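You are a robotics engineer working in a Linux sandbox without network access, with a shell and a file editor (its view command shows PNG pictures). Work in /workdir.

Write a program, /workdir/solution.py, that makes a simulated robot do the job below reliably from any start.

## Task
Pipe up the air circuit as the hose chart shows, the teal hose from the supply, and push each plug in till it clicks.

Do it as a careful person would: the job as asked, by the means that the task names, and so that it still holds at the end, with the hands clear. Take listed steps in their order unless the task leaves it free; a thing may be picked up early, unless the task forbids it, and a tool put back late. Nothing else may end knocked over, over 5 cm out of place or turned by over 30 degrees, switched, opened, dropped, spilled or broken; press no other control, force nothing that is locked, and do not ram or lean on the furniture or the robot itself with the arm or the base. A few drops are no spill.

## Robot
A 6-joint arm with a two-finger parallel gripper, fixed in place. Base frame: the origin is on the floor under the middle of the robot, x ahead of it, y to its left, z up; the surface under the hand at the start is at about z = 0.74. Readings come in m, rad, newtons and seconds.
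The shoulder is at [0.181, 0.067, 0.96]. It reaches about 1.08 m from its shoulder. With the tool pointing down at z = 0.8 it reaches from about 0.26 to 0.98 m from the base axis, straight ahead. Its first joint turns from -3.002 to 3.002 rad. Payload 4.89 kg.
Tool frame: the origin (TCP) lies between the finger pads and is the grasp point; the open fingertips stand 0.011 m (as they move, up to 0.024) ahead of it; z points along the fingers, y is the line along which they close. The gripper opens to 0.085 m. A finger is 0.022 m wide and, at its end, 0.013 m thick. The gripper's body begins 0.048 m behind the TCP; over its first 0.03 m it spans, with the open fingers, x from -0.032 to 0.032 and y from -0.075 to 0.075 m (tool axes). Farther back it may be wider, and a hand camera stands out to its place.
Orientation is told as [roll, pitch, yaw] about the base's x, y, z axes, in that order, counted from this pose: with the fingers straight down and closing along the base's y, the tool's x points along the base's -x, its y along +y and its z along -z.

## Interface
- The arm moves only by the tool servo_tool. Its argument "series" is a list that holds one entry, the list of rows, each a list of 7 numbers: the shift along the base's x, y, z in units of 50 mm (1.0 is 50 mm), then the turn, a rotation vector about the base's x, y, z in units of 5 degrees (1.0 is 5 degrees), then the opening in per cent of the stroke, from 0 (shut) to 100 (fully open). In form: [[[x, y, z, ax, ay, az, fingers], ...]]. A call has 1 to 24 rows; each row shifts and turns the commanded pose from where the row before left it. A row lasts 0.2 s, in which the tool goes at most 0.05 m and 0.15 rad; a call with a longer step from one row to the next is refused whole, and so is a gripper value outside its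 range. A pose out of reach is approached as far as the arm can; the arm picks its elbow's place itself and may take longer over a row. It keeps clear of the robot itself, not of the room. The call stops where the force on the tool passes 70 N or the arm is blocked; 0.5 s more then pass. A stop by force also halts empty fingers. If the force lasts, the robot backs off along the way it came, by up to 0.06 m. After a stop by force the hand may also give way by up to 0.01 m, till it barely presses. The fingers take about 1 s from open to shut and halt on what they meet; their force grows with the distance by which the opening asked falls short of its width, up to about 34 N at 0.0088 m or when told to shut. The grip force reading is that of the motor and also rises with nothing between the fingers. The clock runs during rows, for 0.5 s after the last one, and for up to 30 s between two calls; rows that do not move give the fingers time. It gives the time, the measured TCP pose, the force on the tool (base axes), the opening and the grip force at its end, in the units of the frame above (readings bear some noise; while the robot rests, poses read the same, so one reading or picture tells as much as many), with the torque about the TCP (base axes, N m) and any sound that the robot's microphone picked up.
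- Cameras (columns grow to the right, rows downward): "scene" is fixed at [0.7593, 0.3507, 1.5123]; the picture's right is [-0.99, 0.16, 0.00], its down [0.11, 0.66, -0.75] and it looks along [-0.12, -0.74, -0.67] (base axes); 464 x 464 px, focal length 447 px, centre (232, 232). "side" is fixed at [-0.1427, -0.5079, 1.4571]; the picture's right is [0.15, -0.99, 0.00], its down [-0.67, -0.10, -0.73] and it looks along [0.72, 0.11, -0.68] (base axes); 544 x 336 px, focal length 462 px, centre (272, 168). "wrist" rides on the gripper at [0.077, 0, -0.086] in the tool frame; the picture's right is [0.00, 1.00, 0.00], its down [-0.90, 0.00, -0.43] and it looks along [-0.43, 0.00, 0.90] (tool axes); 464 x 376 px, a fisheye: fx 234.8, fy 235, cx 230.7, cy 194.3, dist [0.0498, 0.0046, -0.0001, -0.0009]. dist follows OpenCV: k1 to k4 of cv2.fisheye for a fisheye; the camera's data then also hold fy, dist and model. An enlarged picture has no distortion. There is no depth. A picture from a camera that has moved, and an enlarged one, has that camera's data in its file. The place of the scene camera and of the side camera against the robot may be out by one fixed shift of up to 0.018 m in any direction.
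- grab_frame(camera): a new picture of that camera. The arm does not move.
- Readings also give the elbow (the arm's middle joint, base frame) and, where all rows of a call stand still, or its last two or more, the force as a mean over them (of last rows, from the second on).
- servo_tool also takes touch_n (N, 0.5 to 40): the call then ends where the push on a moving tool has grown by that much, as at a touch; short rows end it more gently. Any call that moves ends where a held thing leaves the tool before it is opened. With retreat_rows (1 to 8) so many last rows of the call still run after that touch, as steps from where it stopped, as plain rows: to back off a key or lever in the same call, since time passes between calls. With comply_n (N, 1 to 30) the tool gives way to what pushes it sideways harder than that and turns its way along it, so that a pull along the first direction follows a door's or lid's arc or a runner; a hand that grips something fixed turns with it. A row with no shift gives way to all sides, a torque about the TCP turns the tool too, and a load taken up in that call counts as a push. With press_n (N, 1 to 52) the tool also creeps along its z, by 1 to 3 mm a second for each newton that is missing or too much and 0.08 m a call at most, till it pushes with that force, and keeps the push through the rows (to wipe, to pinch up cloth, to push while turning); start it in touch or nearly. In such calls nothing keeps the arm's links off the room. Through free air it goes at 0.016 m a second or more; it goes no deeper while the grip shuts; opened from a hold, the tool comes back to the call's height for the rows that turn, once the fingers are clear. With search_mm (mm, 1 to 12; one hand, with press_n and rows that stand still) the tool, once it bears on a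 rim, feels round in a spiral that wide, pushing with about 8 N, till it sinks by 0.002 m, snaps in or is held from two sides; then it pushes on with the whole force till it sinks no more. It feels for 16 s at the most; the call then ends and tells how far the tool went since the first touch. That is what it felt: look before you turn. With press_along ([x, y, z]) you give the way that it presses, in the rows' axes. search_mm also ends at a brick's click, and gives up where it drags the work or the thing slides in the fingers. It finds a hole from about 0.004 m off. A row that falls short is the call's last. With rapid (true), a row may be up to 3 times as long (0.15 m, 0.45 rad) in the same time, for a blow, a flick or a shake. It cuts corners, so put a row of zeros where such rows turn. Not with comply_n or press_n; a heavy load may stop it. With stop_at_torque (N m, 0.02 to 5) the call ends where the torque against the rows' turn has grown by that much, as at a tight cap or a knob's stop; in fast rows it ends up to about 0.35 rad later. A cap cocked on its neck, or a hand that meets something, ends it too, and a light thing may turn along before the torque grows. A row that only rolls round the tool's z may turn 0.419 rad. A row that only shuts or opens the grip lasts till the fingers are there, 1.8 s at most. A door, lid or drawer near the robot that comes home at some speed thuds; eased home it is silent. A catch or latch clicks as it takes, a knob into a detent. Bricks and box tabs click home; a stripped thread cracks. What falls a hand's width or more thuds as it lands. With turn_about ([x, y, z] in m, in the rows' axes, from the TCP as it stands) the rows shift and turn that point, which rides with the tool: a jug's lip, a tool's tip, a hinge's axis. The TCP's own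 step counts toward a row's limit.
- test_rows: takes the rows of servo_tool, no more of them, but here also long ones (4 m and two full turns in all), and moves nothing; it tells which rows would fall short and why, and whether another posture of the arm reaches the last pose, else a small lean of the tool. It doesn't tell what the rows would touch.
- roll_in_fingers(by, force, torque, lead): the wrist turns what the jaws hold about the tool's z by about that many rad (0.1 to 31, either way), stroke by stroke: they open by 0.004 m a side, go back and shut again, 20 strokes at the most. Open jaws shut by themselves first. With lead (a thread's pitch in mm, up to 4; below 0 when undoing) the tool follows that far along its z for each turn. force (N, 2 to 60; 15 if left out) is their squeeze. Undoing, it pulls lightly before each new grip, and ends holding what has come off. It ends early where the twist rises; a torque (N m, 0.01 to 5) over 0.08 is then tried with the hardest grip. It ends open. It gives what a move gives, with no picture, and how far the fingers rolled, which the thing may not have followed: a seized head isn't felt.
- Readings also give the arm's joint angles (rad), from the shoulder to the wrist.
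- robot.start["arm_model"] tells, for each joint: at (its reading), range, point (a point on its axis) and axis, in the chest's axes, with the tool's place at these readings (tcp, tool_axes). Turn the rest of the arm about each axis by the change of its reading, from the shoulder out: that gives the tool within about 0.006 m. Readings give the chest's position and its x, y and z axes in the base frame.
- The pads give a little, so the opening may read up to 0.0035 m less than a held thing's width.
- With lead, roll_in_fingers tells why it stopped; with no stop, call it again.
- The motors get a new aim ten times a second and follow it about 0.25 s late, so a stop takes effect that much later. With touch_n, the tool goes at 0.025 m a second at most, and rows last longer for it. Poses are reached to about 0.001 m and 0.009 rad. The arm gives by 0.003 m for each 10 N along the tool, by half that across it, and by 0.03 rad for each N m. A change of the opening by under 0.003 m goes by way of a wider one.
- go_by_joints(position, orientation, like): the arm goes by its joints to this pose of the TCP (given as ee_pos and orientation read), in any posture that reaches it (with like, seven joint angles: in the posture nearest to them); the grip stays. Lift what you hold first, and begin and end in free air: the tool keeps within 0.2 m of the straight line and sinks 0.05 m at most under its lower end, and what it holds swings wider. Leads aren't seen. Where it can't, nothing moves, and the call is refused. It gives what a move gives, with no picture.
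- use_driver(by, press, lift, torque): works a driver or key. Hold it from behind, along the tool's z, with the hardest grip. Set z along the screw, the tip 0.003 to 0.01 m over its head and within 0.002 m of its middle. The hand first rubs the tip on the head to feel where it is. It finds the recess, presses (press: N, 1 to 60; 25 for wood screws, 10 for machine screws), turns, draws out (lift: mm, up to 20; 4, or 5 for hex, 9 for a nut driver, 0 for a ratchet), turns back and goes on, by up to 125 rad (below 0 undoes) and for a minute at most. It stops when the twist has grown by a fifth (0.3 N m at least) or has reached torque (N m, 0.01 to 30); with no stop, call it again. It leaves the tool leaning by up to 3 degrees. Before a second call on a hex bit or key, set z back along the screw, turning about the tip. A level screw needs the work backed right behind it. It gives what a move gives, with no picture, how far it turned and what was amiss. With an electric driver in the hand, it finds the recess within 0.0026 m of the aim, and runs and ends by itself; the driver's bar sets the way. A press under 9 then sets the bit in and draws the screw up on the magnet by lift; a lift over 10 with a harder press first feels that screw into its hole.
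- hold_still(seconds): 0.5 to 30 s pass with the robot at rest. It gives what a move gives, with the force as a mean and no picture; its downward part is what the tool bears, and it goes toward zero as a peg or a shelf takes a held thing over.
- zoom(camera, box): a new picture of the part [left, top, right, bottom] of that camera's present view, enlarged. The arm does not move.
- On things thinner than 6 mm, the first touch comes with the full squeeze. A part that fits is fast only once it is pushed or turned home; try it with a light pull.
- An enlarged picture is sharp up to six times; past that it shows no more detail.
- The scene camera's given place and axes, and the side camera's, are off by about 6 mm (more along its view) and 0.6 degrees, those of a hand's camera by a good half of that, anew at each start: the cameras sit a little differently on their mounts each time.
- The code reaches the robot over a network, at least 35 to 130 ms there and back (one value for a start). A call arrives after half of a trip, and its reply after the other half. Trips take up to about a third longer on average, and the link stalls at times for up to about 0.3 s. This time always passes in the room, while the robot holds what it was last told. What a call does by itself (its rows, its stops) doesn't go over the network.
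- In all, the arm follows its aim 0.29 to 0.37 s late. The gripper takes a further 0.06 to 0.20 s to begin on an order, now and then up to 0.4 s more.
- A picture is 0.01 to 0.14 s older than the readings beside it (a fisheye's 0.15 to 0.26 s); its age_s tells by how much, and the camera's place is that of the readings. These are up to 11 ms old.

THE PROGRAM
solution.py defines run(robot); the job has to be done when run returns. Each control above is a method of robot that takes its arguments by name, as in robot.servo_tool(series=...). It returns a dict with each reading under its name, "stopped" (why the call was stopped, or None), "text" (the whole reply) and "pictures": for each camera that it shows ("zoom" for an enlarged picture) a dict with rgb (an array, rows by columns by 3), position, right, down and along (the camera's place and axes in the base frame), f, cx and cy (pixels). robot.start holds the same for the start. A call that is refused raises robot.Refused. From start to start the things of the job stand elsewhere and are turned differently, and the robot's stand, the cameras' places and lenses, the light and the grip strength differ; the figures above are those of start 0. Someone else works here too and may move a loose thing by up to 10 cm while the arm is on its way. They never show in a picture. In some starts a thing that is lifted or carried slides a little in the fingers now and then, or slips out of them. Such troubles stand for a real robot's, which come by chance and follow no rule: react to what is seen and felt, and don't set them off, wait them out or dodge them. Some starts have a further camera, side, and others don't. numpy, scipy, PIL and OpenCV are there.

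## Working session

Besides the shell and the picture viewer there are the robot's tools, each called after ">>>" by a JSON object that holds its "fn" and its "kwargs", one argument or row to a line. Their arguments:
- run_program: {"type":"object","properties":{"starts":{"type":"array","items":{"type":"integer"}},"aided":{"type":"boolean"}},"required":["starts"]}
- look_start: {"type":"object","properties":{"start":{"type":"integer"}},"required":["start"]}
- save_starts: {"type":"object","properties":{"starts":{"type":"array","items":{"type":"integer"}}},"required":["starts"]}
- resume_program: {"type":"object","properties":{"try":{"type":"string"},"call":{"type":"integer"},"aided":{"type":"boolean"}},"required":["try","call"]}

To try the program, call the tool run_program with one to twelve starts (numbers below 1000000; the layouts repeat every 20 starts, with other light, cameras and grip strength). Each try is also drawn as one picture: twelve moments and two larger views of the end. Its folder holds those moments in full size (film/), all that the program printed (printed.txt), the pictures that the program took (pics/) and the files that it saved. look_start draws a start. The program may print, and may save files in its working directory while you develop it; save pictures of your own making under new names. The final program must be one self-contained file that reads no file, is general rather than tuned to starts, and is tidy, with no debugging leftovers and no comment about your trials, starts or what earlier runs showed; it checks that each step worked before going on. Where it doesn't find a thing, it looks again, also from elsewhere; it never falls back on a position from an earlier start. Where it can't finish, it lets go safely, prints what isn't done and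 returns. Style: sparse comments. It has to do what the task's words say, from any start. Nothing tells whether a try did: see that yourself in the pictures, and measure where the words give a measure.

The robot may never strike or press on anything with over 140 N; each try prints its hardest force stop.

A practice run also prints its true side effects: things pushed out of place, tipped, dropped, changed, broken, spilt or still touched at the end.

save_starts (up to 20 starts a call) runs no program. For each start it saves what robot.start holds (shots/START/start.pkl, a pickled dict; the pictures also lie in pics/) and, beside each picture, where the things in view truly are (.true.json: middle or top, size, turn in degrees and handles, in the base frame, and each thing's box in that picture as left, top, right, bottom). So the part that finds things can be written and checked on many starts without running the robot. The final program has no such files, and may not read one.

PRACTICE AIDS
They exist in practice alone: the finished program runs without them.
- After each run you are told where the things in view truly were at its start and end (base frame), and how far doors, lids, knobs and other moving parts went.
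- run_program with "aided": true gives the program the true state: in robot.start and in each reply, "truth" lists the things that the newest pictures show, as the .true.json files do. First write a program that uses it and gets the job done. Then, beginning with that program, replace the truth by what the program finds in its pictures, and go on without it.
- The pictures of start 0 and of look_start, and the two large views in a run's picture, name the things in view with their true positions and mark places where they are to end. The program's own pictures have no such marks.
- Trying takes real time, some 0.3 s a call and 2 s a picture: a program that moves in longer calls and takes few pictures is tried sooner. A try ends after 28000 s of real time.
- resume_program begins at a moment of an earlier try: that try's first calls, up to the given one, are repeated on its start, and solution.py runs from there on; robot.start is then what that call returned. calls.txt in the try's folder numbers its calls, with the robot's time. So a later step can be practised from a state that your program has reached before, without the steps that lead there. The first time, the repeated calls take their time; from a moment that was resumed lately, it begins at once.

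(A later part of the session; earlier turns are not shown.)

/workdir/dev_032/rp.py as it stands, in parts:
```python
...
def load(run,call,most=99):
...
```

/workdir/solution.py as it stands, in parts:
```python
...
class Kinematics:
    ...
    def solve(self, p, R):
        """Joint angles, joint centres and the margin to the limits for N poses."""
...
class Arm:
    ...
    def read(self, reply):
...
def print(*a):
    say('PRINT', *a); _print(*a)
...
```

```bash
cd /workdir && cat dev/p4_space.py && cat dev/p7_job.py
```

```text
# ---------------------------------------------------------------- free space

PARTS = [(-0.100, 0.065, -0.015, 0.015, -0.0135), (-0.028, -0.017, -0.030, -0.014, -0.022), (0.017, 0.028, -0.030, -0.014, -0.022),
         (0.042, 0.148, -0.105, -0.075, -0.014), (0.089, 0.101, -0.096, -0.084, -0.001), (-0.129, -0.101, -0.104, -0.076, -0.014),
         (-0.029, -0.001, -0.104, -0.076, -0.014), (-0.178, -0.029, -0.100, -0.080, -0.018), (0.118, 0.152, -0.017, 0.017, -0.014),
         (0.152, 0.172, -0.140, 0.005, -0.022)]
PAD_HALF, PAD_END = 0.011, 0.024
REAR = -0.5


def hand_boxes(opening):
    """The hand's +y half as boxes in the tool frame, the two finger boxes first."""
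    h = 500 * opening
    boxes = [(-11, h, -14, 11, h + 6.5, 24), (-11, h, -20, 11, h + 13, 18), (-13, h + 4, -35, 13, h + 31, -18),
             (-19, h / 2, -85, 19, h + 20, -28), (-14, 35, -94, 14, 75, -35), (-32, 0, -100, 32, 42, -48),
             (-54, 0, -120, -30, 17, -84), (-38, 0, -190, 38, 38, -100), (61, 0, -117, 99, 15, -79), (38, 0, -130, 70, 9, -100)]
    return np.array(boxes).reshape(-1, 2, 3) / 1000


def hand_corners(opening):
    return np.array([box_corners(*box) * [1, side, 1] for box in hand_boxes(opening) for side in (1, -1)])


@functools.lru_cache(maxsize=None)
def hand_field(opening):
    """Distance to the hand on a grid in the tool frame, and the grid's first corner and pitch."""
    low, pitch = np.array([-0.07, 0.0, -0.2], np.float32), 0.002
    P = low + np.float32(pitch) * np.moveaxis(np.indices((93, 46, 121), np.float32), 0, -1)
    return np.min([box_gap(P, *box) for box in np.float32(hand_boxes(opening))], 0), low, pitch


def shell(low, high, pitch):
    axes = [np.linspace(a, b, int(np.ceil((b - a) / pitch)) + 1) for a, b in zip(low, high)]
    P = np.stack(np.meshgrid(*axes), -1).reshape(-1, 3)
    return P[box_gap(P, low - np.array([0, 0, 1]), high) > -1e-6]


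def balls(centres, radius):
    return np.column_stack([np.reshape(centres, (-1, 3)), np.full(len(centres), radius)])


def plug_balls(plug):
    return balls(plug.centre + np.outer([-0.014, -0.007, 0, 0.007, 0.013, 0.019], plug.way), PLUG_RADIUS)


def arch(a, b):
    """Rough line of the hose between two plugs: a straight leg at each, and a round bend."""
    s = np.linspace(0, 1, 24)[:, None]
    lead = (a.tail - b.tail) @ (a.way + b.way) / 4

    def curve(leg):
        p, q = a.tail - max(leg + lead, 0) * a.way, b.tail - max(leg - lead, 0) * b.way
        k = 0.67 * max(norm(p - q), 0.05)
        bend = (1 - s) ** 3 * p + 3 * s * (1 - s) ** 2 * (p - k * a.way) + 3 * s * s * (1 - s) * (q - k * b.way) + s ** 3 * q
        return np.vstack([a.tail, bend, b.tail])
    line = min(map(curve, np.arange(-0.03, 0.13, 0.004)), key=lambda c: abs(norm(np.diff(c, axis=0)).sum() - HOSE_LENGTH))
    run = np.r_[0, np.cumsum(norm(np.diff(line, axis=0)))]
    return np.column_stack([np.interp(np.linspace(0, run[-1], 58), run, x) for x in line.T])


class Space:
    """The things in the room as balls, and how far the hand and the arm keep from them."""

    def __init__(self, kin, board):
        self.kin, self.board = kin, board
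        plate = shell(np.array([PLATE[0], PLATE[2], PLATE[4]]), np.array(PLATE[1::2] + PLATE[4:]), 0.007)
        rim = plate[box_gap(plate[:, :2], PLATE[0:4:2], PLATE[1::2]) > -1e-6]
        parts = [shell(np.array([u0, v0, PLATE[4] + 0.007]), np.array([u1, v1, top]), 0.007) for u0, u1, v0, v1, top in PARTS]
        collar = [0.0065 * heading(a) - 0.003 * UP for a in np.arange(12) * np.pi / 6]
        self.things = {name: np.vstack([balls([p - 0.007 * UP], 0.0095), balls(p + collar, 0.003)])
                       for name, p in board.sockets.items()}
        self.things["board"] = balls(board.place(np.vstack([rim, *parts])), 0.0005)
        self.things["stand"] = balls(at_height(kin.origin, 0) + np.outer(np.arange(0.6, 0.9, 0.08), UP), 0.16)

    @contextlib.contextmanager
    def supposing(self, more):
        self.things["supposed"] = more
        yield
        del self.things["supposed"]

    def cloud(self, without=()):
        return np.vstack([balls([], 0)] + [b for name, b in self.things.items() if name not in without])

    def height_over_floor(self, P):
        low, high = np.array([PLATE[0], PLATE[2], -1.0]), np.array(PLATE[1::2] + PLATE[4:])
        local = self.board.local(P)
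        return np.minimum.reduce([P[..., 2] - self.board.table, box_gap(local, low, high), local[..., 1] - REAR])

    def point_gaps(self, P, without=(), floor=True):
        gaps = self.height_over_floor(P) if floor else np.ones(P.shape[:-1])
        cloud = self.cloud(without)
        for radius in np.unique(cloud[:, 3]):
            tree = cKDTree(cloud[cloud[:, 3] == radius, :3], balanced_tree=False)
            gaps = np.minimum(gaps, tree.query(P, distance_upper_bound=0.12 + radius)[0] - radius)
        return gaps

    def gaps(self, p, R, opening, without=(), load=None, least_margin=0.04):
        """Least clearance at each tool pose, or -1 where the arm cannot take it."""
        _, joints, margin = self.kin.solve(p, R)
        gaps = np.full(len(p), -1.0)
        able = np.flatnonzero(margin > least_margin)
        if not len(able):
            return gaps
        p, R, joints = p[able], R[able], {k: v[able] for k, v in joints.items()}
        cloud = np.float32(self.cloud(without))
        cloud = cloud[box_gap(cloud[:, :3], p.min(0), p.max(0)) < 0.25 + cloud[:, 3]]
        field, low, pitch = hand_field(round(opening, 3))
        hand = np.empty(len(p))
        for k in range(len(p)):
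            local = (cloud[:, :3] - np.float32(p[k])) @ np.float32(R[k])
            local[:, 1] = np.abs(local[:, 1])
            cell = np.rint((local - low) / pitch)
            near = np.clip(cell, 0, np.float32(field.shape) - 1)
            beyond = pitch * np.abs(cell - near) @ np.float32([0.7] * 3)
            hand[k] = np.min(field[tuple(near.astype(int).T)] + beyond - cloud[:, 3], initial=1)
        corners = self.height_over_floor(p[:, None, None] + np.einsum("nij,bcj->nbci", R, hand_corners(opening))).min(2)
        corners[:, :4] = 5 * corners[:, :4] + 0.008
        chain = [p - 0.19 * R[:, :, 2], joints["wrist2"], joints["wrist1"], joints["fore_end"]]
        chain += [joints["fore_end"] + s * (joints["elbow"] - joints["fore_end"]) for s in (0.2, 0.4, 0.6, 0.8, 1)]
        arm = self.point_gaps(np.stack(chain, 1), ("stand", *without)) - [0.045, 0.066, 0.066, 0.066, 0.05, 0.05, 0.06, 0.07, 0.085]
        gaps[able] = np.minimum.reduce([hand, corners.min(1), arm.min(1) - 0.005])
        if load is not None:
            carried = self.point_gaps(p[:, None] + load[:, :3] @ R.transpose(0, 2, 1), without) - load[:, 3]
            gaps[able] = np.minimum(gaps[able], carried.min(1))
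        return gaps

    def sight_is_free(self, target, eyes, without=()):
        steps = np.r_[np.arange(0.012, 0.1, 0.005), np.arange(0.1, 0.2, 0.01)][:, None]
        return self.point_gaps(target + steps * unit(eyes - target)[:, None], without).min(1) > 0.001

    def is_smooth(self, p, R):
        q, _, margin = self.kin.solve(p, R)
        return np.abs(np.diff(q, axis=0)).max() < 0.45 and margin[1:].min() > min(0.03, margin[0] - 0.005)

    def detours(self, p0, R0, p1, R1):
        yield []
        top, halfway = max(p0[2], p1[2]), turn(rotvec_to(R0, R1) / 2) @ R0
        for rise in (0.0, 0.03, 0.07, 0.12, 0.2):
            yield [(at_height((p0 + p1) / 2, top + rise), halfway)]
            for back in (0.0, 0.06):
                yield [(at_height(p - back * R[:, 2], top + rise + back), R) for p, R in ((p0, R0), (p1, R1))]
        rng = np.random.default_rng(0)
        for spread in np.linspace(0.02, 0.14, 40):
            shifts = spread * (rng.normal(size=(3, 3)) + 0.7 * UP + 0.5 * self.board.front)
            out, middle, back = (p0 + shifts[0], R0), ((p0 + p1) / 2 + shifts[1], halfway), (p1 + shifts[2], R1)
            yield from ([middle], [out, back], [out, (at_height(middle[0], max(top, self.board.origin[2] + 0.2) + spread), R0), back])

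    def route(self, p0, R0, p1, R1, opening, load=None, room=0.02, **pace):
        """Poses of a way that keeps clear of everything, and by how much it falls short of that."""
        ends = self.gaps(np.array([p0, p1]), np.array([R0, R1]), opening, load=load, least_margin=-1)
        far = np.abs(np.diff(self.kin.solve(np.array([p0, p1]), np.array([R0, R1]))[0], axis=0)).max() > 0.8
        best = (-np.inf, None)
        for vias in self.detours(p0, R0, p1, R1):
            stops = [(p0, R0), *vias, (p1, R1)]
            for by_joints in (False, True)[:1 + far]:
                poses = [pose for a, b in zip(stops, stops[1:]) for pose in self.kin.between(*a, *b, by_joints, **pace)]
                p, R = (np.array(a) for a in zip((p0, R0), *poses))
                if not self.is_smooth(p, R):
                    continue
                p, R = np.vstack([p[1:], (p[1:] + p[:-1]) / 2]), np.vstack([R[1:], R[1:]])
                need = np.minimum(room, np.minimum(ends[0] + 0.15 * norm(p - p0), ends[1] + 0.15 * norm(p - p1))) - 0.002
                slack = np.min(self.gaps(p, R, opening, load=load, least_margin=-1) - need)
                if slack >= 0:
                    return poses, 0.0
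                best = max(best, (slack, poses), key=lambda b: b[0])
        return best[1], -best[0]


# ---------------------------------------------------------------- seeing

# Where to look, in the board's frame.
ZONES = [(0.36, -0.03), (-0.36, -0.03), (0.0, 0.02), (0.58, 0.0), (-0.58, 0.0), (-0.4, -0.3), (0.4, -0.3)]
SURVEY = [((0.06, -0.04, 0), 0.11, 0.22, -0.9, 0.9), ((0.0, 0.0, 0), 0.07, 0.18, 0, 0.55),
          ((-0.03, -0.04, 0), 0.11, 0.22, 0.9, 0.9), ((0, -0.28, 0.03), 0.29, 0.5, 0, 0.8)]


class Scout:
    """Moves the hand about safely and keeps what its camera has shown of the place."""

    def __init__(self, robot):
        self.arm = Arm(robot)
        self.scene = View(robot.start["pictures"]["scene"])
        self.rng = np.random.default_rng(0)
        self.space = self.plan = self.grey = self.held = None
        self.links, self.loose, self.seated, self.setbacks = [], [], {}, 0

    def whim(self, size, count=None):
        """Noise that grows with each setback, so that a retry does not repeat the same choice."""
        return size * min(self.setbacks, 4) * self.rng.normal(size=count)

    def travel(self, p, R, load=None, room=0.02, rest=1, touch_n=None, **pace):
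        arm = self.arm
        opening = SHUT if self.held else max(arm.opening, arm.width)
        poses, short = self.space.route(arm.aim_p, arm.aim_R, p, R, opening, load, room, **pace)
        say("route", short) if short else None
        if short > 0.012:
            raise NoWay("no free way for the hand")
        touch_n = touch_n or (6 if short > 0.002 else None)
        self.go(poses, rest, **({"touch_n": touch_n} if touch_n else {}))

    def go(self, poses, rest=1, **options):
        if not self.arm.follow(poses, rest, **options):
            raise Trouble("the move was cut short (%s)" % (self.arm.stopped or "out of reach").split(";")[0])

    def picture(self, target, radius):
        view = self.arm.zoom(target, radius)
        if self.grey is not None:
            view.maps = colour_maps(view, self.grey)
        return view

    def look(self, target, radius, distance, aways, costs, side=None):
        """A picture from the cheapest of these directions that the hand can take safely."""
        arm = self.arm
        opening = STROKE if radius > 0.4 * distance else arm.opening
        costs = costs + self.whim(0.2, len(aways))
        options = [(looking_pose(target, away, distance, heading(a)), cost) for away, cost in zip(aways, costs) for a in AZIMUTHS[::3]]
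        p, R = stacked([pose for pose, _ in options])
        q, _, margin = arm.kin.solve(np.vstack([arm.p, p]), np.vstack([[arm.R], R]))
        cost = np.array([c for _, c in options]) + 0.2 * norm(q[1:] - q[0]) + 9 * (margin[1:] < 0.15)
        cost += 0.6 * np.maximum(R[:, 2, 0], 0) if side is None else -0.5 * R[:, :, 0] @ side
        batches = (b[self.space.gaps(p[b], R[b], opening) > 0.025] for b in np.array_split(np.argsort(cost), len(cost) // 40 + 1))
        for k in itertools.islice((fine[0] for fine in batches if len(fine)), 4):
            with contextlib.suppress(NoWay):
                self.travel(p[k], R[k], rest=3 * (opening == arm.opening))
                if opening != arm.opening:
                    arm.set_opening(opening)
                return self.picture(target, radius)
        raise Trouble("no place to look from")

    def look_from(self, target, radius, distance, away, side=None, earlier=()):
        aways = np.array([away] + [a for a in directions(200) if a[2] > 0.4])
        costs = 4 * np.arccos(np.clip(aways @ away, -1, 1))
        for view in earlier:
            costs += 25 * np.maximum(aways @ unit(view.at - target) - 0.85, 0)
        return self.look(target, radius, distance, aways, costs, side)

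    def look_across(self, plug, target, radius, distance, earlier, side=None):
        """A side view of a plug, from well apart from the earlier views."""
        aways = np.array([a for a in directions(400) if a[2] > 0.35])
        costs = 3 * np.maximum(np.abs(aways @ plug.way) - 0.55, 0) - 0.2 * aways @ self.board.front
        for view in earlier:
            alike = aways @ unit(view.at - target)
            costs += 4 * np.maximum(np.abs(alike) - 0.65, 0) + 40 * np.maximum(alike - 0.94, 0)
        for spot in (plug.centre + 0.008 * plug.way, plug.tail, target):
            costs += 0.7 * ~self.space.sight_is_free(spot, target + distance * aways, ("own hose", "target"))
        return self.look(target, radius, distance, aways, costs, side)

    def find_board(self):
        arm = self.arm
        aim = self.scene.on_level([self.scene.cx, self.scene.cy], 0.74 + SOCKET_HEIGHT)
        arm.move(at_height(arm.p, max(arm.p[2], 1.12)), rest=0)
        for shift in [0 * UP] + [0.22 * heading(a) for a in np.arange(0, 6, 1.05)]:
            p, R = looking_pose(aim + shift, UP, 0.42, -flat(aim + shift))
            if arm.kin.solve(p[None], R[None])[2][0] > 0.05:
                arm.follow(arm.kin.between(arm.aim_p, arm.aim_R, p, R, True), 2)
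                view = self.picture(aim + shift, 0.3)
                board = spot_board(view, aim + shift)
                if board:
                    return board, view
        raise Trouble("the board was not found")

    def settle_on(self, board):
        self.board, self.space = board, Space(self.arm.kin, board)
        self.plan = Planner(self.space)

    def survey(self):
        board, overview = self.find_board()
        self.settle_on(board)
        front = azimuth(board.front)
        views = [overview]
        for target, radius, distance, az, elevation in SURVEY:
            views.append(self.look_from(board.place(target), radius, distance, bearing(front + az, elevation)))
        self.arm.mount[6:] = reading_offset(views)
        board, self.arm.mount = calibrate(views, board, self.arm.mount)
        self.settle_on(board)
        self.grey = table_grey(overview, board)
        overview.maps = colour_maps(overview, self.grey)
        links, self.space.things["chart"], chart = self.study_chart(views[-1])
        self.table = Table(board)
        known = [chart, board.place(box_corners([PLATE[0] - 0.02, PLATE[2] - 0.02, -SOCKET_HEIGHT], [PLATE[1] + 0.02, PLATE[3], 0]))]
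        self.table.note(overview, known)
        for zone in ZONES[:2]:
            self.table.note(self.scan(board.place([*zone, 0])), known)
        self.space.things["bulky"] = self.table.bulky_things()
        for plug in [p for p in self.loose if not p.mate]:
            self.scan(plug.hose.mean(0))
        # The back row comes first, before other hoses stand in its way, and the air supply last.
        self.links = sorted(links, key=lambda k: ("AIR" in k, SOCKETS[k[0]][1] + SOCKETS[k[1]][1], -SOCKETS[k[0]][0]))

    def study_chart(self, view):
        for u in (-0.15, 0.15, None):
            try:
                return read_chart(view, self.board)
            except Trouble:
                if u is None:
                    raise
            view = self.look_from(self.board.place((u, -0.28, 0.03)), 0.3, 0.5, bearing(azimuth(self.board.front), 0.7))

    def is_seated(self, plug, views):
        """Whether a plug that was found lines up with a seated one in all these views."""
        return any(all(norm(np.cross(unit(plug.centre - v.at), s.centre - v.at)) < 0.012 for v in views) for s in self.seated.values())

    def scan(self, place):
        """Looks down on a part of the table and renews the list of the hoses lying there."""
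        middle = at_height(place, self.board.table + PLUG_RADIUS)
        view = self.look_from(middle, 0.29, 0.48, UP, self.board.front)
        ways = np.array([heading(a) for a in np.arange(0, 2 * np.pi, 0.12)])
        plugs = find_plugs([view], lattice(middle, (0.33, 0.33, 0), 0.002), ways, HOSE_CHANNELS, 10)
        found = with_hoses([view], [p for p in plugs if self.board.off_plate(p.centre) > 0 and not self.is_seated(p, [view])])
        self.renew_loose(found, lambda p: view.inside(view.project(p.hose), 10).all())
        say("scan", *found)
        return view

    def search_round(self, place, radius=0.2):
        """Looks from three sides, which shows hoses that do not lie flat."""
        middle = at_height(place, self.board.table + 0.03)
        open_side = azimuth(place - self.board.middle + 0.25 * self.board.front)
        views = []
        for az, elevation in ((0, 1.45), (-1.0, 0.85), (1.0, 0.85)):
            views.append(self.look_from(middle, radius, 0.1 + 1.4 * radius, bearing(open_side + az, elevation), earlier=views))
        found = with_hoses(views, [self.resting(p) for p in self.plugs_near(views, middle, (radius, radius, 0.06), HOSE_CHANNELS, 8)])
        self.renew_loose(found, lambda p: False)
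        say("search", *found)

    def plugs_near(self, views, centre, half, colours, most):
        places = lattice(centre, half, max(0.002, (np.prod(half) / 1.2e5) ** (1 / 3)))
        places = places[places[:, 2] > self.board.table + 0.003]
        for seat in self.seated.values():
            places = places[norm(places - seat.tail) > 0.011]
        return [p for p in find_plugs(views, places, directions(300), colours, most) if not self.is_seated(p, views)]

    def renew_loose(self, found, was_in_view):
        def is_found(plug):
            return any(p.colour == plug.colour and norm(flat(plug.centre - p.centre)) < 0.03 and p.way @ plug.way > 0.5 for p in found)
        self.loose = found + [p for p in self.loose if not was_in_view(p) and not is_found(p)]
        self.note_loose()

    def note_loose(self, target=None, give=0.0):
        """Puts the loose hoses among the obstacles; a plug that is to be taken is listed apart."""
        cloud = np.vstack([balls([], 0)] + [hose_balls(p, give, STRAND_GIVE * (target in (p, p.mate or p))) for p in self.loose])
        own = np.zeros(len(cloud), bool)
        if target:
            own = norm(cloud[:, None, :3] - np.vstack([plug_balls(target)[:, :3], target.hose[:5]])).min(1) < 0.004
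        self.space.things.update(loose=cloud[~own], target=cloud[own])

    def forget(self, plug):
        self.loose = [p for p in self.loose if p is not plug and p is not plug.mate]
        self.note_loose()

    def resting(self, plug):
        """A plug that lies on the table gets its exact height."""
        low = self.board.table + PLUG_RADIUS
        if plug.centre[2] < low + 0.0015 and abs(plug.way[2]) < 0.12:
            return Plug(at_height(plug.centre, low), unit(flat(plug.way)), plug.colour, plug.score)
        return plug

    def locate(self, plug):
        """Measures a loose plug in space with one more picture. Gives the plug and that picture."""
        self.note_loose(plug)
        view = self.look_across(plug, plug.centre, 0.06, 0.2, plug.views[:1], flat(plug.way))
        views = [*plug.views, view]
        for found in (lambda: [refine_plug(views, plug)],
                      lambda: self.plugs_near(views, plug.centre + 0.02 * UP, (0.03,) * 3, [plug.colour], 2)):
            for better in map(self.resting, found()):
                fits = match_plug(views, better.centre[None], better.way[None], plug.colour, 1.5)[:, 0]
                say("locate", plug, better, fits)
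                if fits[-1] > 0.8 and np.sort(fits)[-2] > 0.8 and fits.mean() > 0.85:
                    better.hose, better.mate, better.views = plug.hose - plug.tail + better.tail, plug.mate, [view]
                    self.loose[self.loose.index(plug)] = better
                    if plug.mate:
                        plug.mate.mate = better
                    return better
        raise Trouble("the plug is not where it was seen")

    def free_end(self, anchor, guess):
        """The other plug of a hose that has one end in a socket, if it shows; the hose as seen from the socket; the views."""
        near, views = guess is not None, []
        for count in range(3, 7):
            extent = np.vstack([guess.hose, guess.tip, anchor.tail]) if near else anchor.tail + 0.16 * directions(20)
            middle = (extent.min(0) + extent.max(0)) / 2
            radius = max(norm(extent - middle).max() + 0.025, 0.12)
            while len(views) < count:
                views.append(self.look_across(guess or anchor, middle, radius, 0.16 + radius, views))
            line = trace_hose(views, anchor, [])[0]
            traced = len(line) * HOSE_STEP > HOSE_LENGTH
            regions = [(guess.tail, (0.05, 0.05, 0.04))] if near else [(anchor.centre, (0.19, 0.19, 0.08))]
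            if traced and not (near and norm(line[-1] - guess.tail) < 0.025):
                regions.append((line[-1], (0.025,) * 3))
            rated = []
            for plug in [p for region in regions for p in self.plugs_near(views, *region, [anchor.colour], 3)]:
                own, reached = trace_hose(views, plug, [anchor])
                cost, plug.hose = reached.get(anchor, (30, np.vstack([own[:30], line[30::-1]])))
                fits = match_plug(views, plug.centre[None], plug.way[None], plug.colour, 1.5)[:, 0]
                plug.views = [v for v, fit in zip(views, fits) if fit > 0.85][-3:]
                say("free end", guess, plug, cost, fits, traced)
                if reached or count > 3 and plug.score > 1.1 and all(norm(plug.centre - p.centre) > 0.02 for p in self.loose):
                    rated.append((plug.score - 0.02 * cost, plug))
            best = max(rated, key=lambda r: r[0], default=(0, None))[1]
            if best and len(best.views) > 1 and best.score > 0.9:
                return best, best.hose[::-1], views
            near = bool(best) or traced
            if near:
                way = unit(line[-1] - line[-4])
                guess = best or Plug(line[-1] + TAIL * way, way, hose=line[::-1])
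        return None, line, views

    def hanging_mate(self, bend, hang):
        """Checks the mate that hangs from the upright plug in the hand: its angle from the wrist, and its pose turned back by that."""
        plug, wrist = self.held_plug(), azimuth(-self.arm.R[:, 2])
        expected = hang.turned(wrist + bend, plug.centre)
        view = self.picture(plug.tip - 0.01 * UP, 0.11)
        places = lattice((plug.centre + expected.tail) / 2 - 0.015 * UP, (0.075, 0.075, 0.054), 0.003)
        places = places[norm(np.cross(unit(places - view.at), plug.tail - view.at)) > 0.016]
        mates = [p for p in find_plugs([view], places, directions(300)[180:], [plug.colour], 4, 1.15) if not self.is_seated(p, [view])]
        # A single picture puts a plug a little too far off.
        mates = [Plug(view.at + 0.965 * (p.centre - view.at), p.way, p.colour, p.score) for p in mates]
        mate = max(mates, key=lambda p: p.score - 5 * norm(p.centre - expected.centre), default=expected)
        say("hangs", *[1000 * (p.centre - plug.centre) @ frame(UP, heading(wrist)) for p in (expected, mate)], mate.way, mate.score)
        az = azimuth((mate.centre - plug.centre) * hang.centre[0] / 0.05 + 0.02 * heading(wrist + bend))
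        back = turn(-UP * az)
        return wrapped(az - wrist), hang.drawn_to(back @ (mate.centre - plug.centre), unit(back @ mate.way * [1, 0, 1]))

    def held_plug(self):
        arm = self.arm
        return Plug(arm.p + arm.R @ self.held.centre, arm.R @ self.held.way, self.held.colour)

    def inspect(self):
        """Looks at every plug that has clicked and strikes off those that are not fully home."""
        middle, front = self.board.middle + 0.02 * UP, azimuth(self.board.front)
        views = [self.look_from(middle, 0.16, 0.34, bearing(front + az, 0.65)) for az in (0.55, -0.55)]
        for name, seat in list(self.seated.items()):
            home, closer = self.shows_home(views, seat, 0.9), []
            while not home and len(closer) < 3:
                closer.append(self.look_across(seat, seat.centre, 0.05, 0.22, closer))
                home = self.shows_home(closer, seat, 0.75)
            if not home:
                print("The plug at %s is not home." % name)
                del self.seated[name]
        for link in self.links:
            self.note_link(link)

    def shows_home(self, views, seat, least):
        heights = np.arange(-0.004, 0.012, 0.0005)
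        fits = match_plug(views, seat.centre + np.outer(heights, UP), np.tile(-UP, (len(heights), 1)), seat.colour, 1.5)
        say("home", seat, fits.max(1), 1000 * heights[fits.argmax(1)])
        return fits.max() > least and heights[fits.max(0).argmax()] < 0.0022

    def note_link(self, link):
        ends = [self.seated[name] for name in link[:2] if name in self.seated]
        cloud = [balls([], 0)] + [plug_balls(end) for end in ends]
        if len(ends) == 2:
            cloud.append(balls(arch(*ends), HOSE_RADIUS))
        self.space.things["link " + link[0]] = np.vstack(cloud)
```

```bash
cd /workdir && ls runs/032_start89 | head -30; ls shots | head -50; cat tr.sh ev.sh; cat dev/dbg.py
```

```text
calls.txt
film
film.png
log.pkl
pics
printed.txt
solution.py
trace.txt
0
1
10
11
12
13
14
15
16
17
18
19
2
3
4
5
6
7
8
9
#!/bin/bash
# usage: tr.sh run : compact trace
sed -e 's/.stops so far[^N]*N.,* *//; s/look_across/LA/; s/first_end/1/; s/second_end/2/; s/push_home/PH/; s/stopped in row \([0-9]*\): the force on the tool changed by as much[^]]*/TOUCH\1/; s/the tool went since the first touch/went/; s/it sank and bears again, or is held from two sides[^]]*/sank/; s/, /,/g' runs/$1/trace.txt
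#!/bin/bash
# usage: ev.sh run [from-call] : events only
grep "##" runs/$1/trace.txt | grep -v "## home\|## in hand\|## entry\|## pushed\|## free end.*> 30 " | sed -e 's/   ## //' -e 's/\[ 50.51 -50.21\] 0.0/plain/' -e "s/'//g" | awk -v n=${2:-0} '/STEP at call/{on=($4>=n)} on||n==0' | cut -c1-${3:-230}

# ---------------------------------------------------------------- DEBUG
import pickle as _pk, time as _tm, sys as _sys, io as _io, zlib as _zl, base64 as _b64, re as _re, traceback as _tb
_LOG, _TRACE, _EXTRA, _SNAPS = [], [], {}, {}
_RESUME = None
def _where():
    f = _sys._getframe(); names = []
    while f:
        if isinstance(f.f_locals.get('self'), Scout): names.append(f.f_code.co_name)
        f = f.f_back
    return '/'.join(n for n in names[::-1] if n not in ('pipe_up', 'picture', 'step', '_s', 'go', 'look', 'look_from'))
def _fmt(a):
    if isinstance(a, Plug):
        job = _EXTRA.get('job')
        if a.centre[2] > 0.5 and job is not None:
            return '<%s %s %s s%.2f%s>' % ((a.colour or '-')[0], np.round(job.board.local(a.centre) * 1000, 1), np.round(a.way @ job.board.axes, 2), a.score, ' m' if a.mate else '')
        return '<held %s t%.1f s%.2f>' % (np.round(a.centre[::2] * 1000, 1), np.degrees(np.arctan2(a.way[0], a.way[2])), a.score)
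    if isinstance(a, (np.ndarray, float, np.floating)): return str(np.round(a, 4 if np.abs(a).max() < 0.1 else 2))
    return str(a)[:200]
def say(*a):
    _TRACE.append('   ## ' + _re.sub(' +', ' ', ' '.join(_fmt(x) for x in a)))
_print = print
def print(*a):
    say('PRINT', *a); _print(*a)
class _Spy:
    def __init__(s, robot):
        s._r = robot; s.start = robot.start; s.Refused = robot.Refused; s.truth = robot.start.get('truth'); s.n = 0; s.clock = 0
    def __getattr__(s, name):
        fn = getattr(s._r, name)
        def call(**kw):
            r = fn(**kw); s.n += 1
            if r.get('truth'): s.truth = r['truth']
            if 'clock' in r:
                s.clock = r['clock']
                extra = [l[:130] for l in r['text'].split('\n') if not l.startswith(('clock','ee_pos','orientation','force:','moment','gripper_width','finger_force','joint','elbow','chest','mean force'))]
                _TRACE.append('%d t%.1f %s p%s o%s F%s w%.4f %s %s' % (s.n, r['clock'], _where(), r['ee_pos'], r['orientation'], r.get('mean force', r['force']), r['gripper_width'], [k[0] + str(v) for k, v in kw.items() if k not in ('series', 'press_along')] or '', extra or ''))
            return r
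        return call
class _P(_pk.Pickler):
    def persistent_id(s, o):
        if isinstance(o, type) and globals().get(o.__name__) is o and o.__module__ == Plug.__module__: return o.__name__
        if isinstance(o, _Spy): return 'robot'
        if isinstance(o, np.ndarray) and o.ndim == 3 and o.shape[2] == 6 and o.shape[0] > 100: return 'maps'
        if isinstance(o, np.ndarray) and o.ndim == 3 and o.dtype == np.uint8: return ('img', cv2.imencode('.jpg', o, [1, 97])[1].tobytes())
def _dump(job):
    b = _io.BytesIO(); _P(b, 4).dump(job); return _zl.compress(b.getvalue())
def _load(blob, robot):
    class U(_pk.Unpickler):
        def persistent_load(s, k):
            return robot if k == 'robot' else None if k == 'maps' else cv2.imdecode(np.frombuffer(k[1], np.uint8), 1) if isinstance(k, tuple) else globals()[k]
    job = U(_io.BytesIO(_zl.decompress(blob))).load()
    for p in job.loose + [q.mate for q in job.loose if q.mate] + [x for x in [job.landed] if x]:
        for v in p.views: v.maps = colour_maps(v, job.grey)
    return job
_zoom = Arm.zoom
def _z(self, target, radius):
    v = _zoom(self, target, radius)
    job = _EXTRA.get('job')
    d = dict(v.__dict__); d.update(tag=_where(), truth=self.robot.truth, target=target, mount=self.mount.copy(), call=self.robot.n,
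        held=None if not job.held else (job.held.centre, job.held.way, job.held.colour), seated=list(job.seated))
    d['rgb'] = cv2.imencode('.png', v.rgb)[1]
    _TRACE.append('%d   picture %d %s' % (self.robot.n, len(_LOG), d['tag']))
    _LOG.append(d)
    return v
Arm.zoom = _z
_init = Fitter.__init__
def _i(self, robot):
    _EXTRA['job'] = self
    if _RESUME:
        old = _load(_b64.b64decode(_RESUME[1]), robot); robot.n = _RESUME[0]
        self.__dict__.update(old.__dict__)
    else: _init(self, robot)
Fitter.__init__ = _i
_step = Fitter.step
def _s(self):
    if not self.links: self.survey()
    if self.links:
        _SNAPS[self.arm.robot.n] = _dump(self); say('STEP at call', self.arm.robot.n, list(self.seated))
    try:
        return _step(self)
    except Trouble:
        if self.links: _SNAPS[-self.arm.robot.n] = _dump(self)
        raise
Fitter.step = _s
_run = run
def run(robot):
    np.set_printoptions(suppress=True, linewidth=200)
    spy = _Spy(robot); t0 = _tm.time()
    try:
        _run(spy)
    finally:
        job = _EXTRA.pop('job')
        if hasattr(job, 'board'): _EXTRA.update(origin=job.board.origin, yaw=job.board.yaw, mount=job.arm.mount, grey=job.grey, things=job.space.things)
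        _pk.dump(dict(views=_LOG, extra=_EXTRA, snaps=_SNAPS), open('log.pkl', 'wb'))
        open('trace.txt', 'w').write('\n'.join(_TRACE) + '\n')
        _print('real %.0f s, cpu %.0f s, pics %d, seated %d' % (_tm.time() - t0, _tm.process_time(), len(_LOG), len(job.seated)))
```

```bash
cd /workdir && cat > tmp/oor.py <<'EOF'
import pickle, numpy as np, sys
np.set_printoptions(suppress=True, linewidth=200, precision=3)
src=open('solution.py').read()
g={'__name__':'sol'}; exec(compile(src,'sol','exec'),g)
st=pickle.load(open('shots/9/start.pkl','rb'))
K=g['Kinematics'](st)
print(K.range, K.origin, K.upper,K.fore,K.link,K.hand,K.wrist_side)
from scipy.spatial.transform import Rotation
def R(o): return Rotation.from_euler('xyz',o).as_matrix()@g['TOOL_DOWN']
for p,o in [([0.8558,0.0207,0.8044],[-0.003,0.55,-0.656]),([0.8514,0.0239,0.7895],[0.003,0.639,-0.67]),([0.8867,0.0703,0.8077],[0.005,0.407,-0.782]),([0.8798,0.0751,0.7814],[-0.012,0.524,-0.717]),([0.8403,0.0339,0.7667],[-0.012,0.554,-0.696])]:
    q,_,m=K.solve(np.array([p]),R(o)[None]); print(q,m)
EOF
python3 tmp/oor.py; sed -n '120,146p' runs/032_start89/calls.txt | cut -c1-250; grep -h "out of reach" runs/0{29,30,31,32}_*/trace.txt | cut -c1-330
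```

```text
[[-2.967  2.967]
 [-1.658  1.955]
 [ 0.035  2.862]
 [-1.152  4.765]
 [-2.967  2.967]
 [-3.054  3.054]] [0.06 0.   0.96] 0.4250338806964806 0.3920240907516544 0.10005029000000001 0.24199999999999997 0.13397756
[[-0.212  1.295  0.319  1.106  1.347  0.385]] [0.099]
[[-0.222  1.474  0.     0.885  1.307  0.369]] [-0.22]
[[-0.148  1.221  0.459  1.349  1.33   0.594]] [0.239]
[[-0.15   1.454  0.051  1.045  1.309  0.502]] [-0.169]
[[-0.204  1.226  0.558  1.28   1.331  0.426]] [0.338]
120 336.4 s servo_tool
121 336.4 s zoom
122 340.6 s servo_tool
123 340.7 s zoom
124 342.5 s servo_tool
125 347.9 s servo_tool
126 350.1 s servo_tool
127 350.1 s zoom
128 364.1 s servo_tool
129 364.1 s zoom
130 366.8 s servo_tool
131 370.4 s servo_tool
132 370.4 s zoom
133 372.5 s servo_tool
134 377.8 s servo_tool
135 379.9 s servo_tool
136 380.0 s zoom
137 394.9 s servo_tool
138 394.9 s zoom
139 397.8 s servo_tool
140 401.5 s servo_tool
141 401.6 s zoom
142 404.2 s servo_tool
143 405.9 s servo_tool
144 407.4 s servo_tool
145 409.1 s servo_tool
146 410.9 s servo_tool
   ## PRINT Setback: the hose is out of reach
300 t888.9 let_go/put_back p[0.5835, -0.2289, 0.8414] o[0.312, -0.909, 2.78] F[0.7, 0.1, 0.4] w0.0147 ['t3'] ['out of reach, approached as far as the arm can: row 11 (row 11: joint 6 at its end (1 is at the shoulder); short by 0.005 m and 0.', 'stops so far: 1, the hardest at 70 N']
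124 t342.5 first_end/take/reach_in p[0.8514, 0.0239, 0.7895] o[0.003, 0.639, -0.67] F[-0.9, -0.3, -0.7] w0.0242 ['t10'] ['out of reach, approached as far as the arm can: row 3 (row 3: joint 3 at its end (1 is at the shoulder); short by 0.01 m and 0.07 ']
   ## PRINT Setback: the move was cut short (out of reach)
133 t372.5 first_end/take/reach_in p[0.8798, 0.0751, 0.7814] o[-0.012, 0.524, -0.717] F[-0.8, 0.5, -0.1] w0.0245 ['t10'] ['out of reach, approached as far as the arm can: row 4 (row 4: joint 3 at its end (1 is at the shoulder); short by 0.004 m and 0.01']
   ## PRINT Setback: the move was cut short (out of reach)
```

```bash
cd /workdir && cat dev/p2_board.py dev/p5_chart.py
```

```text
# ---------------------------------------------------------------- board

SOCKETS = {"B": (-0.045, 0.0), "A": (0.0, 0.0), "P": (0.045, 0.0), "AIR": (0.135, 0.0),
           "PULL": (-0.115, -0.09), "PUSH": (-0.015, -0.09), "OUT": (0.06, -0.09), "IN": (0.13, -0.09)}
LAYOUT = np.array([(u, v, 0.0) for u, v in SOCKETS.values()])
SOCKET_HEIGHT = 0.0725
PLATE = (-0.197, 0.178, -0.130, 0.059, -0.0425)


class Board:
    """The trainer's frame: origin in the mouth of socket A, x along the valve, y to the front."""

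    def __init__(self, origin, yaw):
        self.origin, self.yaw = origin, yaw
        self.axes = turn(UP * yaw)
        self.front = self.axes[:, 1]
        self.sockets = dict(zip(SOCKETS, self.place(LAYOUT)))
        self.middle = self.place(LAYOUT.mean(0))
        self.table = origin[2] - SOCKET_HEIGHT

    def place(self, local):
        return self.origin + np.asarray(local, float) @ self.axes.T

    def local(self, P):
        return (P - self.origin) @ self.axes

    def off_plate(self, P):
        return box_gap(self.local(P)[..., :2], PLATE[0:4:2], PLATE[1::2])


def plan_view(view, centre, half, z, pitch):
    """The picture laid onto a level plane, and the place of each of its pixels."""
    t = np.arange(-half, half, pitch)
    P = np.stack([*np.meshgrid(centre[0] + t, centre[1] + t), np.full((len(t), len(t)), z)], -1)
    return warp(view, P), P


def warp(view, P):
    uv = view.project(P).astype(np.float32)
    return cv2.remap(view.rgb.astype(np.float32), uv[..., 0], uv[..., 1], cv2.INTER_LINEAR)


def blueness(rgb):
    return np.clip((rgb[..., 2] - rgb[..., 1]) / (rgb[..., 2] + 25), 0, 0.45) / 0.45


def ring_candidates(view, centre, z):
    rgb, P = plan_view(view, centre, 0.36, z, 0.001)
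    r = norm(np.mgrid[-16:17, -16:17].T)

    def mean_over(image, r0, r1):
        kernel = ((r >= r0) & (r <= r1)).astype(np.float32)
        return cv2.filter2D(image, -1, kernel / kernel.sum())
    blue = blueness(rgb)
    ring = mean_over(blue, 4.5, 7.5)
    hole = 1 - (mean_over(rgb[..., 2], 0, 2.5) + 5) / (mean_over(rgb[..., 2], 4.5, 7.5) + 5)
    score = ring - 1.5 * mean_over(blue, 11, 15) + 0.5 * np.minimum(hole, 0.4) * (ring > 0.2)
    peaks = (score == ndimage.maximum_filter(score, 25)) & (score > 0.2) & (hole > 0.04)
    return P[peaks], score[peaks]


def spot_board(view, centre):
    """The board whose sockets best match the blue rings in a view from above, or None."""
    P, score = ring_candidates(view, centre, centre[2])
    best, board = 2.5, None
    for i, j in itertools.permutations(range(len(P)), 2):
        if abs(norm(P[i] - P[j]) - norm(LAYOUT[2] - LAYOUT[0])) < 0.008:
            guess = Board((P[i] + P[j]) / 2, azimuth(P[j] - P[i]))
            near = norm(guess.place(LAYOUT)[:, None] - P) < 0.005 + 0.1 * norm(LAYOUT)[:, None]
            if near.any(1).sum() >= 6 and (score * near).max(1).sum() > best:
                best, board = (score * near).max(1).sum(), guess
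    return board


def ring_centre(view, near, reach):
    """Pixel of the middle of the socket mouth close to a point, or None."""
    pitch = 0.00025
    if not view.inside(view.project(near), 8) or view.depth(near) < 0.05:
        return None
    rgb, P = plan_view(view, near, reach + 0.008, near[2], pitch)
    r = norm(np.mgrid[-28:29, -28:29].T) * pitch
    collar, mouth = (r > 0.0046) & (r < 0.0066), r < 0.0040
    kernel = (collar / collar.sum() - mouth / mouth.sum()).astype(np.float32)
    score = cv2.matchTemplate(blueness(rgb), kernel, cv2.TM_CCORR)
    _, best, _, (j, i) = cv2.minMaxLoc(score)
    if best < 0.3 or not (0 < i < score.shape[0] - 1 and 0 < j < score.shape[1] - 1):
        return None
    di, dj = ndimage.center_of_mass(np.clip(score - 0.8 * best, 0, None))
    return view.project(P[28, 28] + pitch * np.array([dj, di, 0]))


def reading_offset(views):
    """Shift from the frame of the camera's stated place to that of the tool readings."""
    A = np.vstack([np.hstack([v.tool_R, np.eye(3)]) for v in views])
    b = np.concatenate([v.tool_p - v.given_at for v in views])
    return np.linalg.lstsq(A, b, rcond=None)[0][3:]


def calibrate(views, board, mount):
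    """Fits the board's place and the camera's mount to the socket rings in the views."""
    for reach in (0.014, 0.004):
        for v in views:
            v.set_mount(mount)
        seen = [(v, k, ring_centre(v, s, reach)) for v in views for k, s in enumerate(board.place(LAYOUT))]
        seen = [o for o in seen if o[2] is not None]
        if len(seen) < 6:
            raise Trouble("too few sockets in sight")

        def misfit(x):
            for v in views:
                v.set_mount(np.r_[x[:6], mount[6:]])
            S = Board(x[6:9], x[9]).place(LAYOUT)
            return np.r_[np.ravel([(v.project(S[k]) - uv) / 0.25 for v, k, uv in seen]), x[:3] / 0.004, x[3:6] / 0.008]
        x = least_squares(misfit, np.r_[mount[:6], board.origin, board.yaw], loss="soft_l1", x_scale=0.001).x
        board, mount = Board(x[6:9], x[9]), np.r_[x[:6], mount[6:]]
    return board, mount


# ---------------------------------------------------------------- chart and table

CHART_DOTS = LAYOUT * [1.03, 1.17, 0]
CHART_SHEET = np.array([(-0.215, -0.197, 0.0), (0.206, 0.104, 0.0)])
CHART_SLOPE, CHART_DOT_HEIGHT = np.radians(60), 0.094


def chart_dots(view, board):
    """Pixels of the chart's port dots in the order of the board's sockets."""
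    for least in (0.55, 0.35):
        _, _, stats, blobs = cv2.connectedComponentsWithStats(np.uint8(blueness(view.rgb.astype(np.float32)) > least))
        w, h, area = stats[:, 2:].T
        blobs = blobs[(area > 20) & (area < 500) & (area > 0.6 * w * h) & (np.maximum(w, h) < 1.8 * np.minimum(w, h))]
        blobs = blobs[norm(blobs[:, None] - view.project(board.place(LAYOUT))).min(1) > 15][:14]
        for four in itertools.permutations(blobs, 4):
            H = cv2.getPerspectiveTransform(np.float32(LAYOUT[[0, 3, 7, 4], :2]), np.float32(four))
            miss = norm(cv2.perspectiveTransform(LAYOUT[None, :, :2], H)[0][:, None] - blobs)
            if miss.min(1).max() < 2 and len(set(miss.argmin(1))) == len(LAYOUT):
                return blobs[miss.argmin(1)]
    raise Trouble("the hose chart is not in sight")


def chart_links(view, place):
    """The pairs of dots that a line joins, with its colour. Ink is measured against the paper and the strongest line."""
    sheet = view.project(place(shell(*CHART_SHEET, 0.02)))
    maps = colour_maps(view, [np.median(sample(view.rgb, sheet[view.inside(sheet)], c)) for c in range(3)])
    s, bows = np.linspace(0.18, 0.82, 25)[:, None], np.linspace(-0.06, 0.06, 61)[:, None, None]
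    curves = view.project(place([a + s * (b - a) + 4 * s * (1 - s) * bows * unit(np.cross(UP, b - a))
                                 for a, b in itertools.combinations(CHART_DOTS, 2)]))
    drawn, links = [], []
    for colour, (_, tint) in HOSE_CHANNELS.items():
        ink = np.quantile(sample(maps, curves, tint), 0.15, axis=2).max(1)
        drawn += [(cover, *pair, colour) for cover, pair in zip(ink / max(ink.max(), 0.2), itertools.combinations(SOCKETS, 2))]
    for cover, a, b, colour in sorted(drawn, reverse=True):
        if cover > 0.45 and not any(a in link or b in link for link in links):
            links.append((a, b, colour))
    if 2 * len(links) < len(SOCKETS):
        raise Trouble("could not read every line of the hose chart")
    return links


def read_chart(view, board):
    """The links as (socket, socket, colour), the chart as balls, and its corners."""
    dots = chart_dots(view, board)

    def place(x, local):
        return at_height(x, board.table + CHART_DOT_HEIGHT) + np.asarray(local) @ (turn(UP * x[2]) @ turn([-CHART_SLOPE, 0, 0])).T
    x = least_squares(lambda x: (view.project(place(x, CHART_DOTS)) - dots).ravel(), [*board.place([0, -0.3, 0])[:2], board.yaw]).x
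    links = chart_links(view, functools.partial(place, x))
    face = place(x, shell(*CHART_SHEET, 0.02))
    edge = face[np.abs(np.abs((face - face.mean(0)) @ heading(x[2])) - np.ptp(CHART_SHEET[:, 0]) / 2) < 0.001]
    sides = [at_height(p, z) for p in edge for z in np.arange(board.table, p[2], 0.025)]
    body = np.vstack([face, sides])
    return links, balls(body, 0.016), np.vstack([body, body - [0, 0, 1] * (body - board.table) - 0.06 * heading(x[2] + np.pi / 2)])


def table_grey(view, board):
    u, v = np.meshgrid(np.arange(-0.3, 0.3, 0.005), np.arange(PLATE[3] + 0.02, PLATE[3] + 0.09, 0.005))
    uv = view.project(board.place(np.stack([u, v, 0 * u - SOCKET_HEIGHT], -1)))
    return np.array([np.median(sample(view.rgb, uv[view.inside(uv)], c)) for c in range(3)])


def outline_mask(view, bodies, grow):
    mask = np.zeros(view.rgb.shape[:2], np.uint8)
    for P in bodies:
        P = P[view.depth(P) > 0.01]
        if len(P):
            cv2.fillConvexPoly(mask, cv2.convexHull(np.int32(np.clip(view.project(P), -3000, 3000))), 1)
    return cv2.dilate(mask, np.ones((grow, grow))) > 0


class Table:
    """Which parts of the table round the board have been seen bare, and which hold bulky things."""

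    def __init__(self, board):
        self.board = board
        self.u, self.v = np.meshgrid(np.arange(-0.8, 0.8, 0.005), np.arange(REAR, 0.35, 0.005))
        self.places = board.place(np.stack([self.u, self.v, 0 * self.u - SOCKET_HEIGHT], -1))
        self.bare, self.covered = np.zeros((2, *self.u.shape), bool)

    def note(self, view, known):
        uv = view.project(self.places)
        fingers = view.tool_p + hand_corners(view.opening)[:8] @ view.tool_R.T
        seen = view.inside(uv) & (sample(np.float32(outline_mask(view, [*known, *fingers], 9)), uv) < 0.5)
        light = np.exp(sample(view.maps, uv, LIGHT)) - 0.25
        odd = (light < 0.68) | (light > 1.45) | (sample(view.maps, uv, WARM) > 0.15)
        bulky = ndimage.binary_opening(odd & seen, np.ones((9, 9)))
        self.bare |= seen & ~ndimage.binary_dilation(bulky, iterations=3)
        self.covered |= bulky

    def bulky_things(self):
        """Their height is not known, so they count as tall. The floor lies beyond the front edge."""
        solid = self.covered & ~self.bare & (self.v < 0)
        rim = solid & ~ndimage.binary_erosion(solid) & ndimage.binary_dilation(self.bare, iterations=6)
        feet = self.places[rim]
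        feet = feet[np.unique(np.round(feet[:, :2] / 0.025), axis=0, return_index=True)[1]]
        return balls((feet[:, None] + np.outer(np.arange(0, 0.34, 0.03), UP)).reshape(-1, 3), 0.025)

    def room_at(self, P):
        """Distance from points to the nearest place that is not bare table."""
        local = self.board.local(P)
        cells = np.stack([local[..., 0] - self.u[0, 0], local[..., 1] - self.v[0, 0]], -1) / 0.005
        return sample(0.005 * ndimage.distance_transform_edt(self.bare), cells)
```

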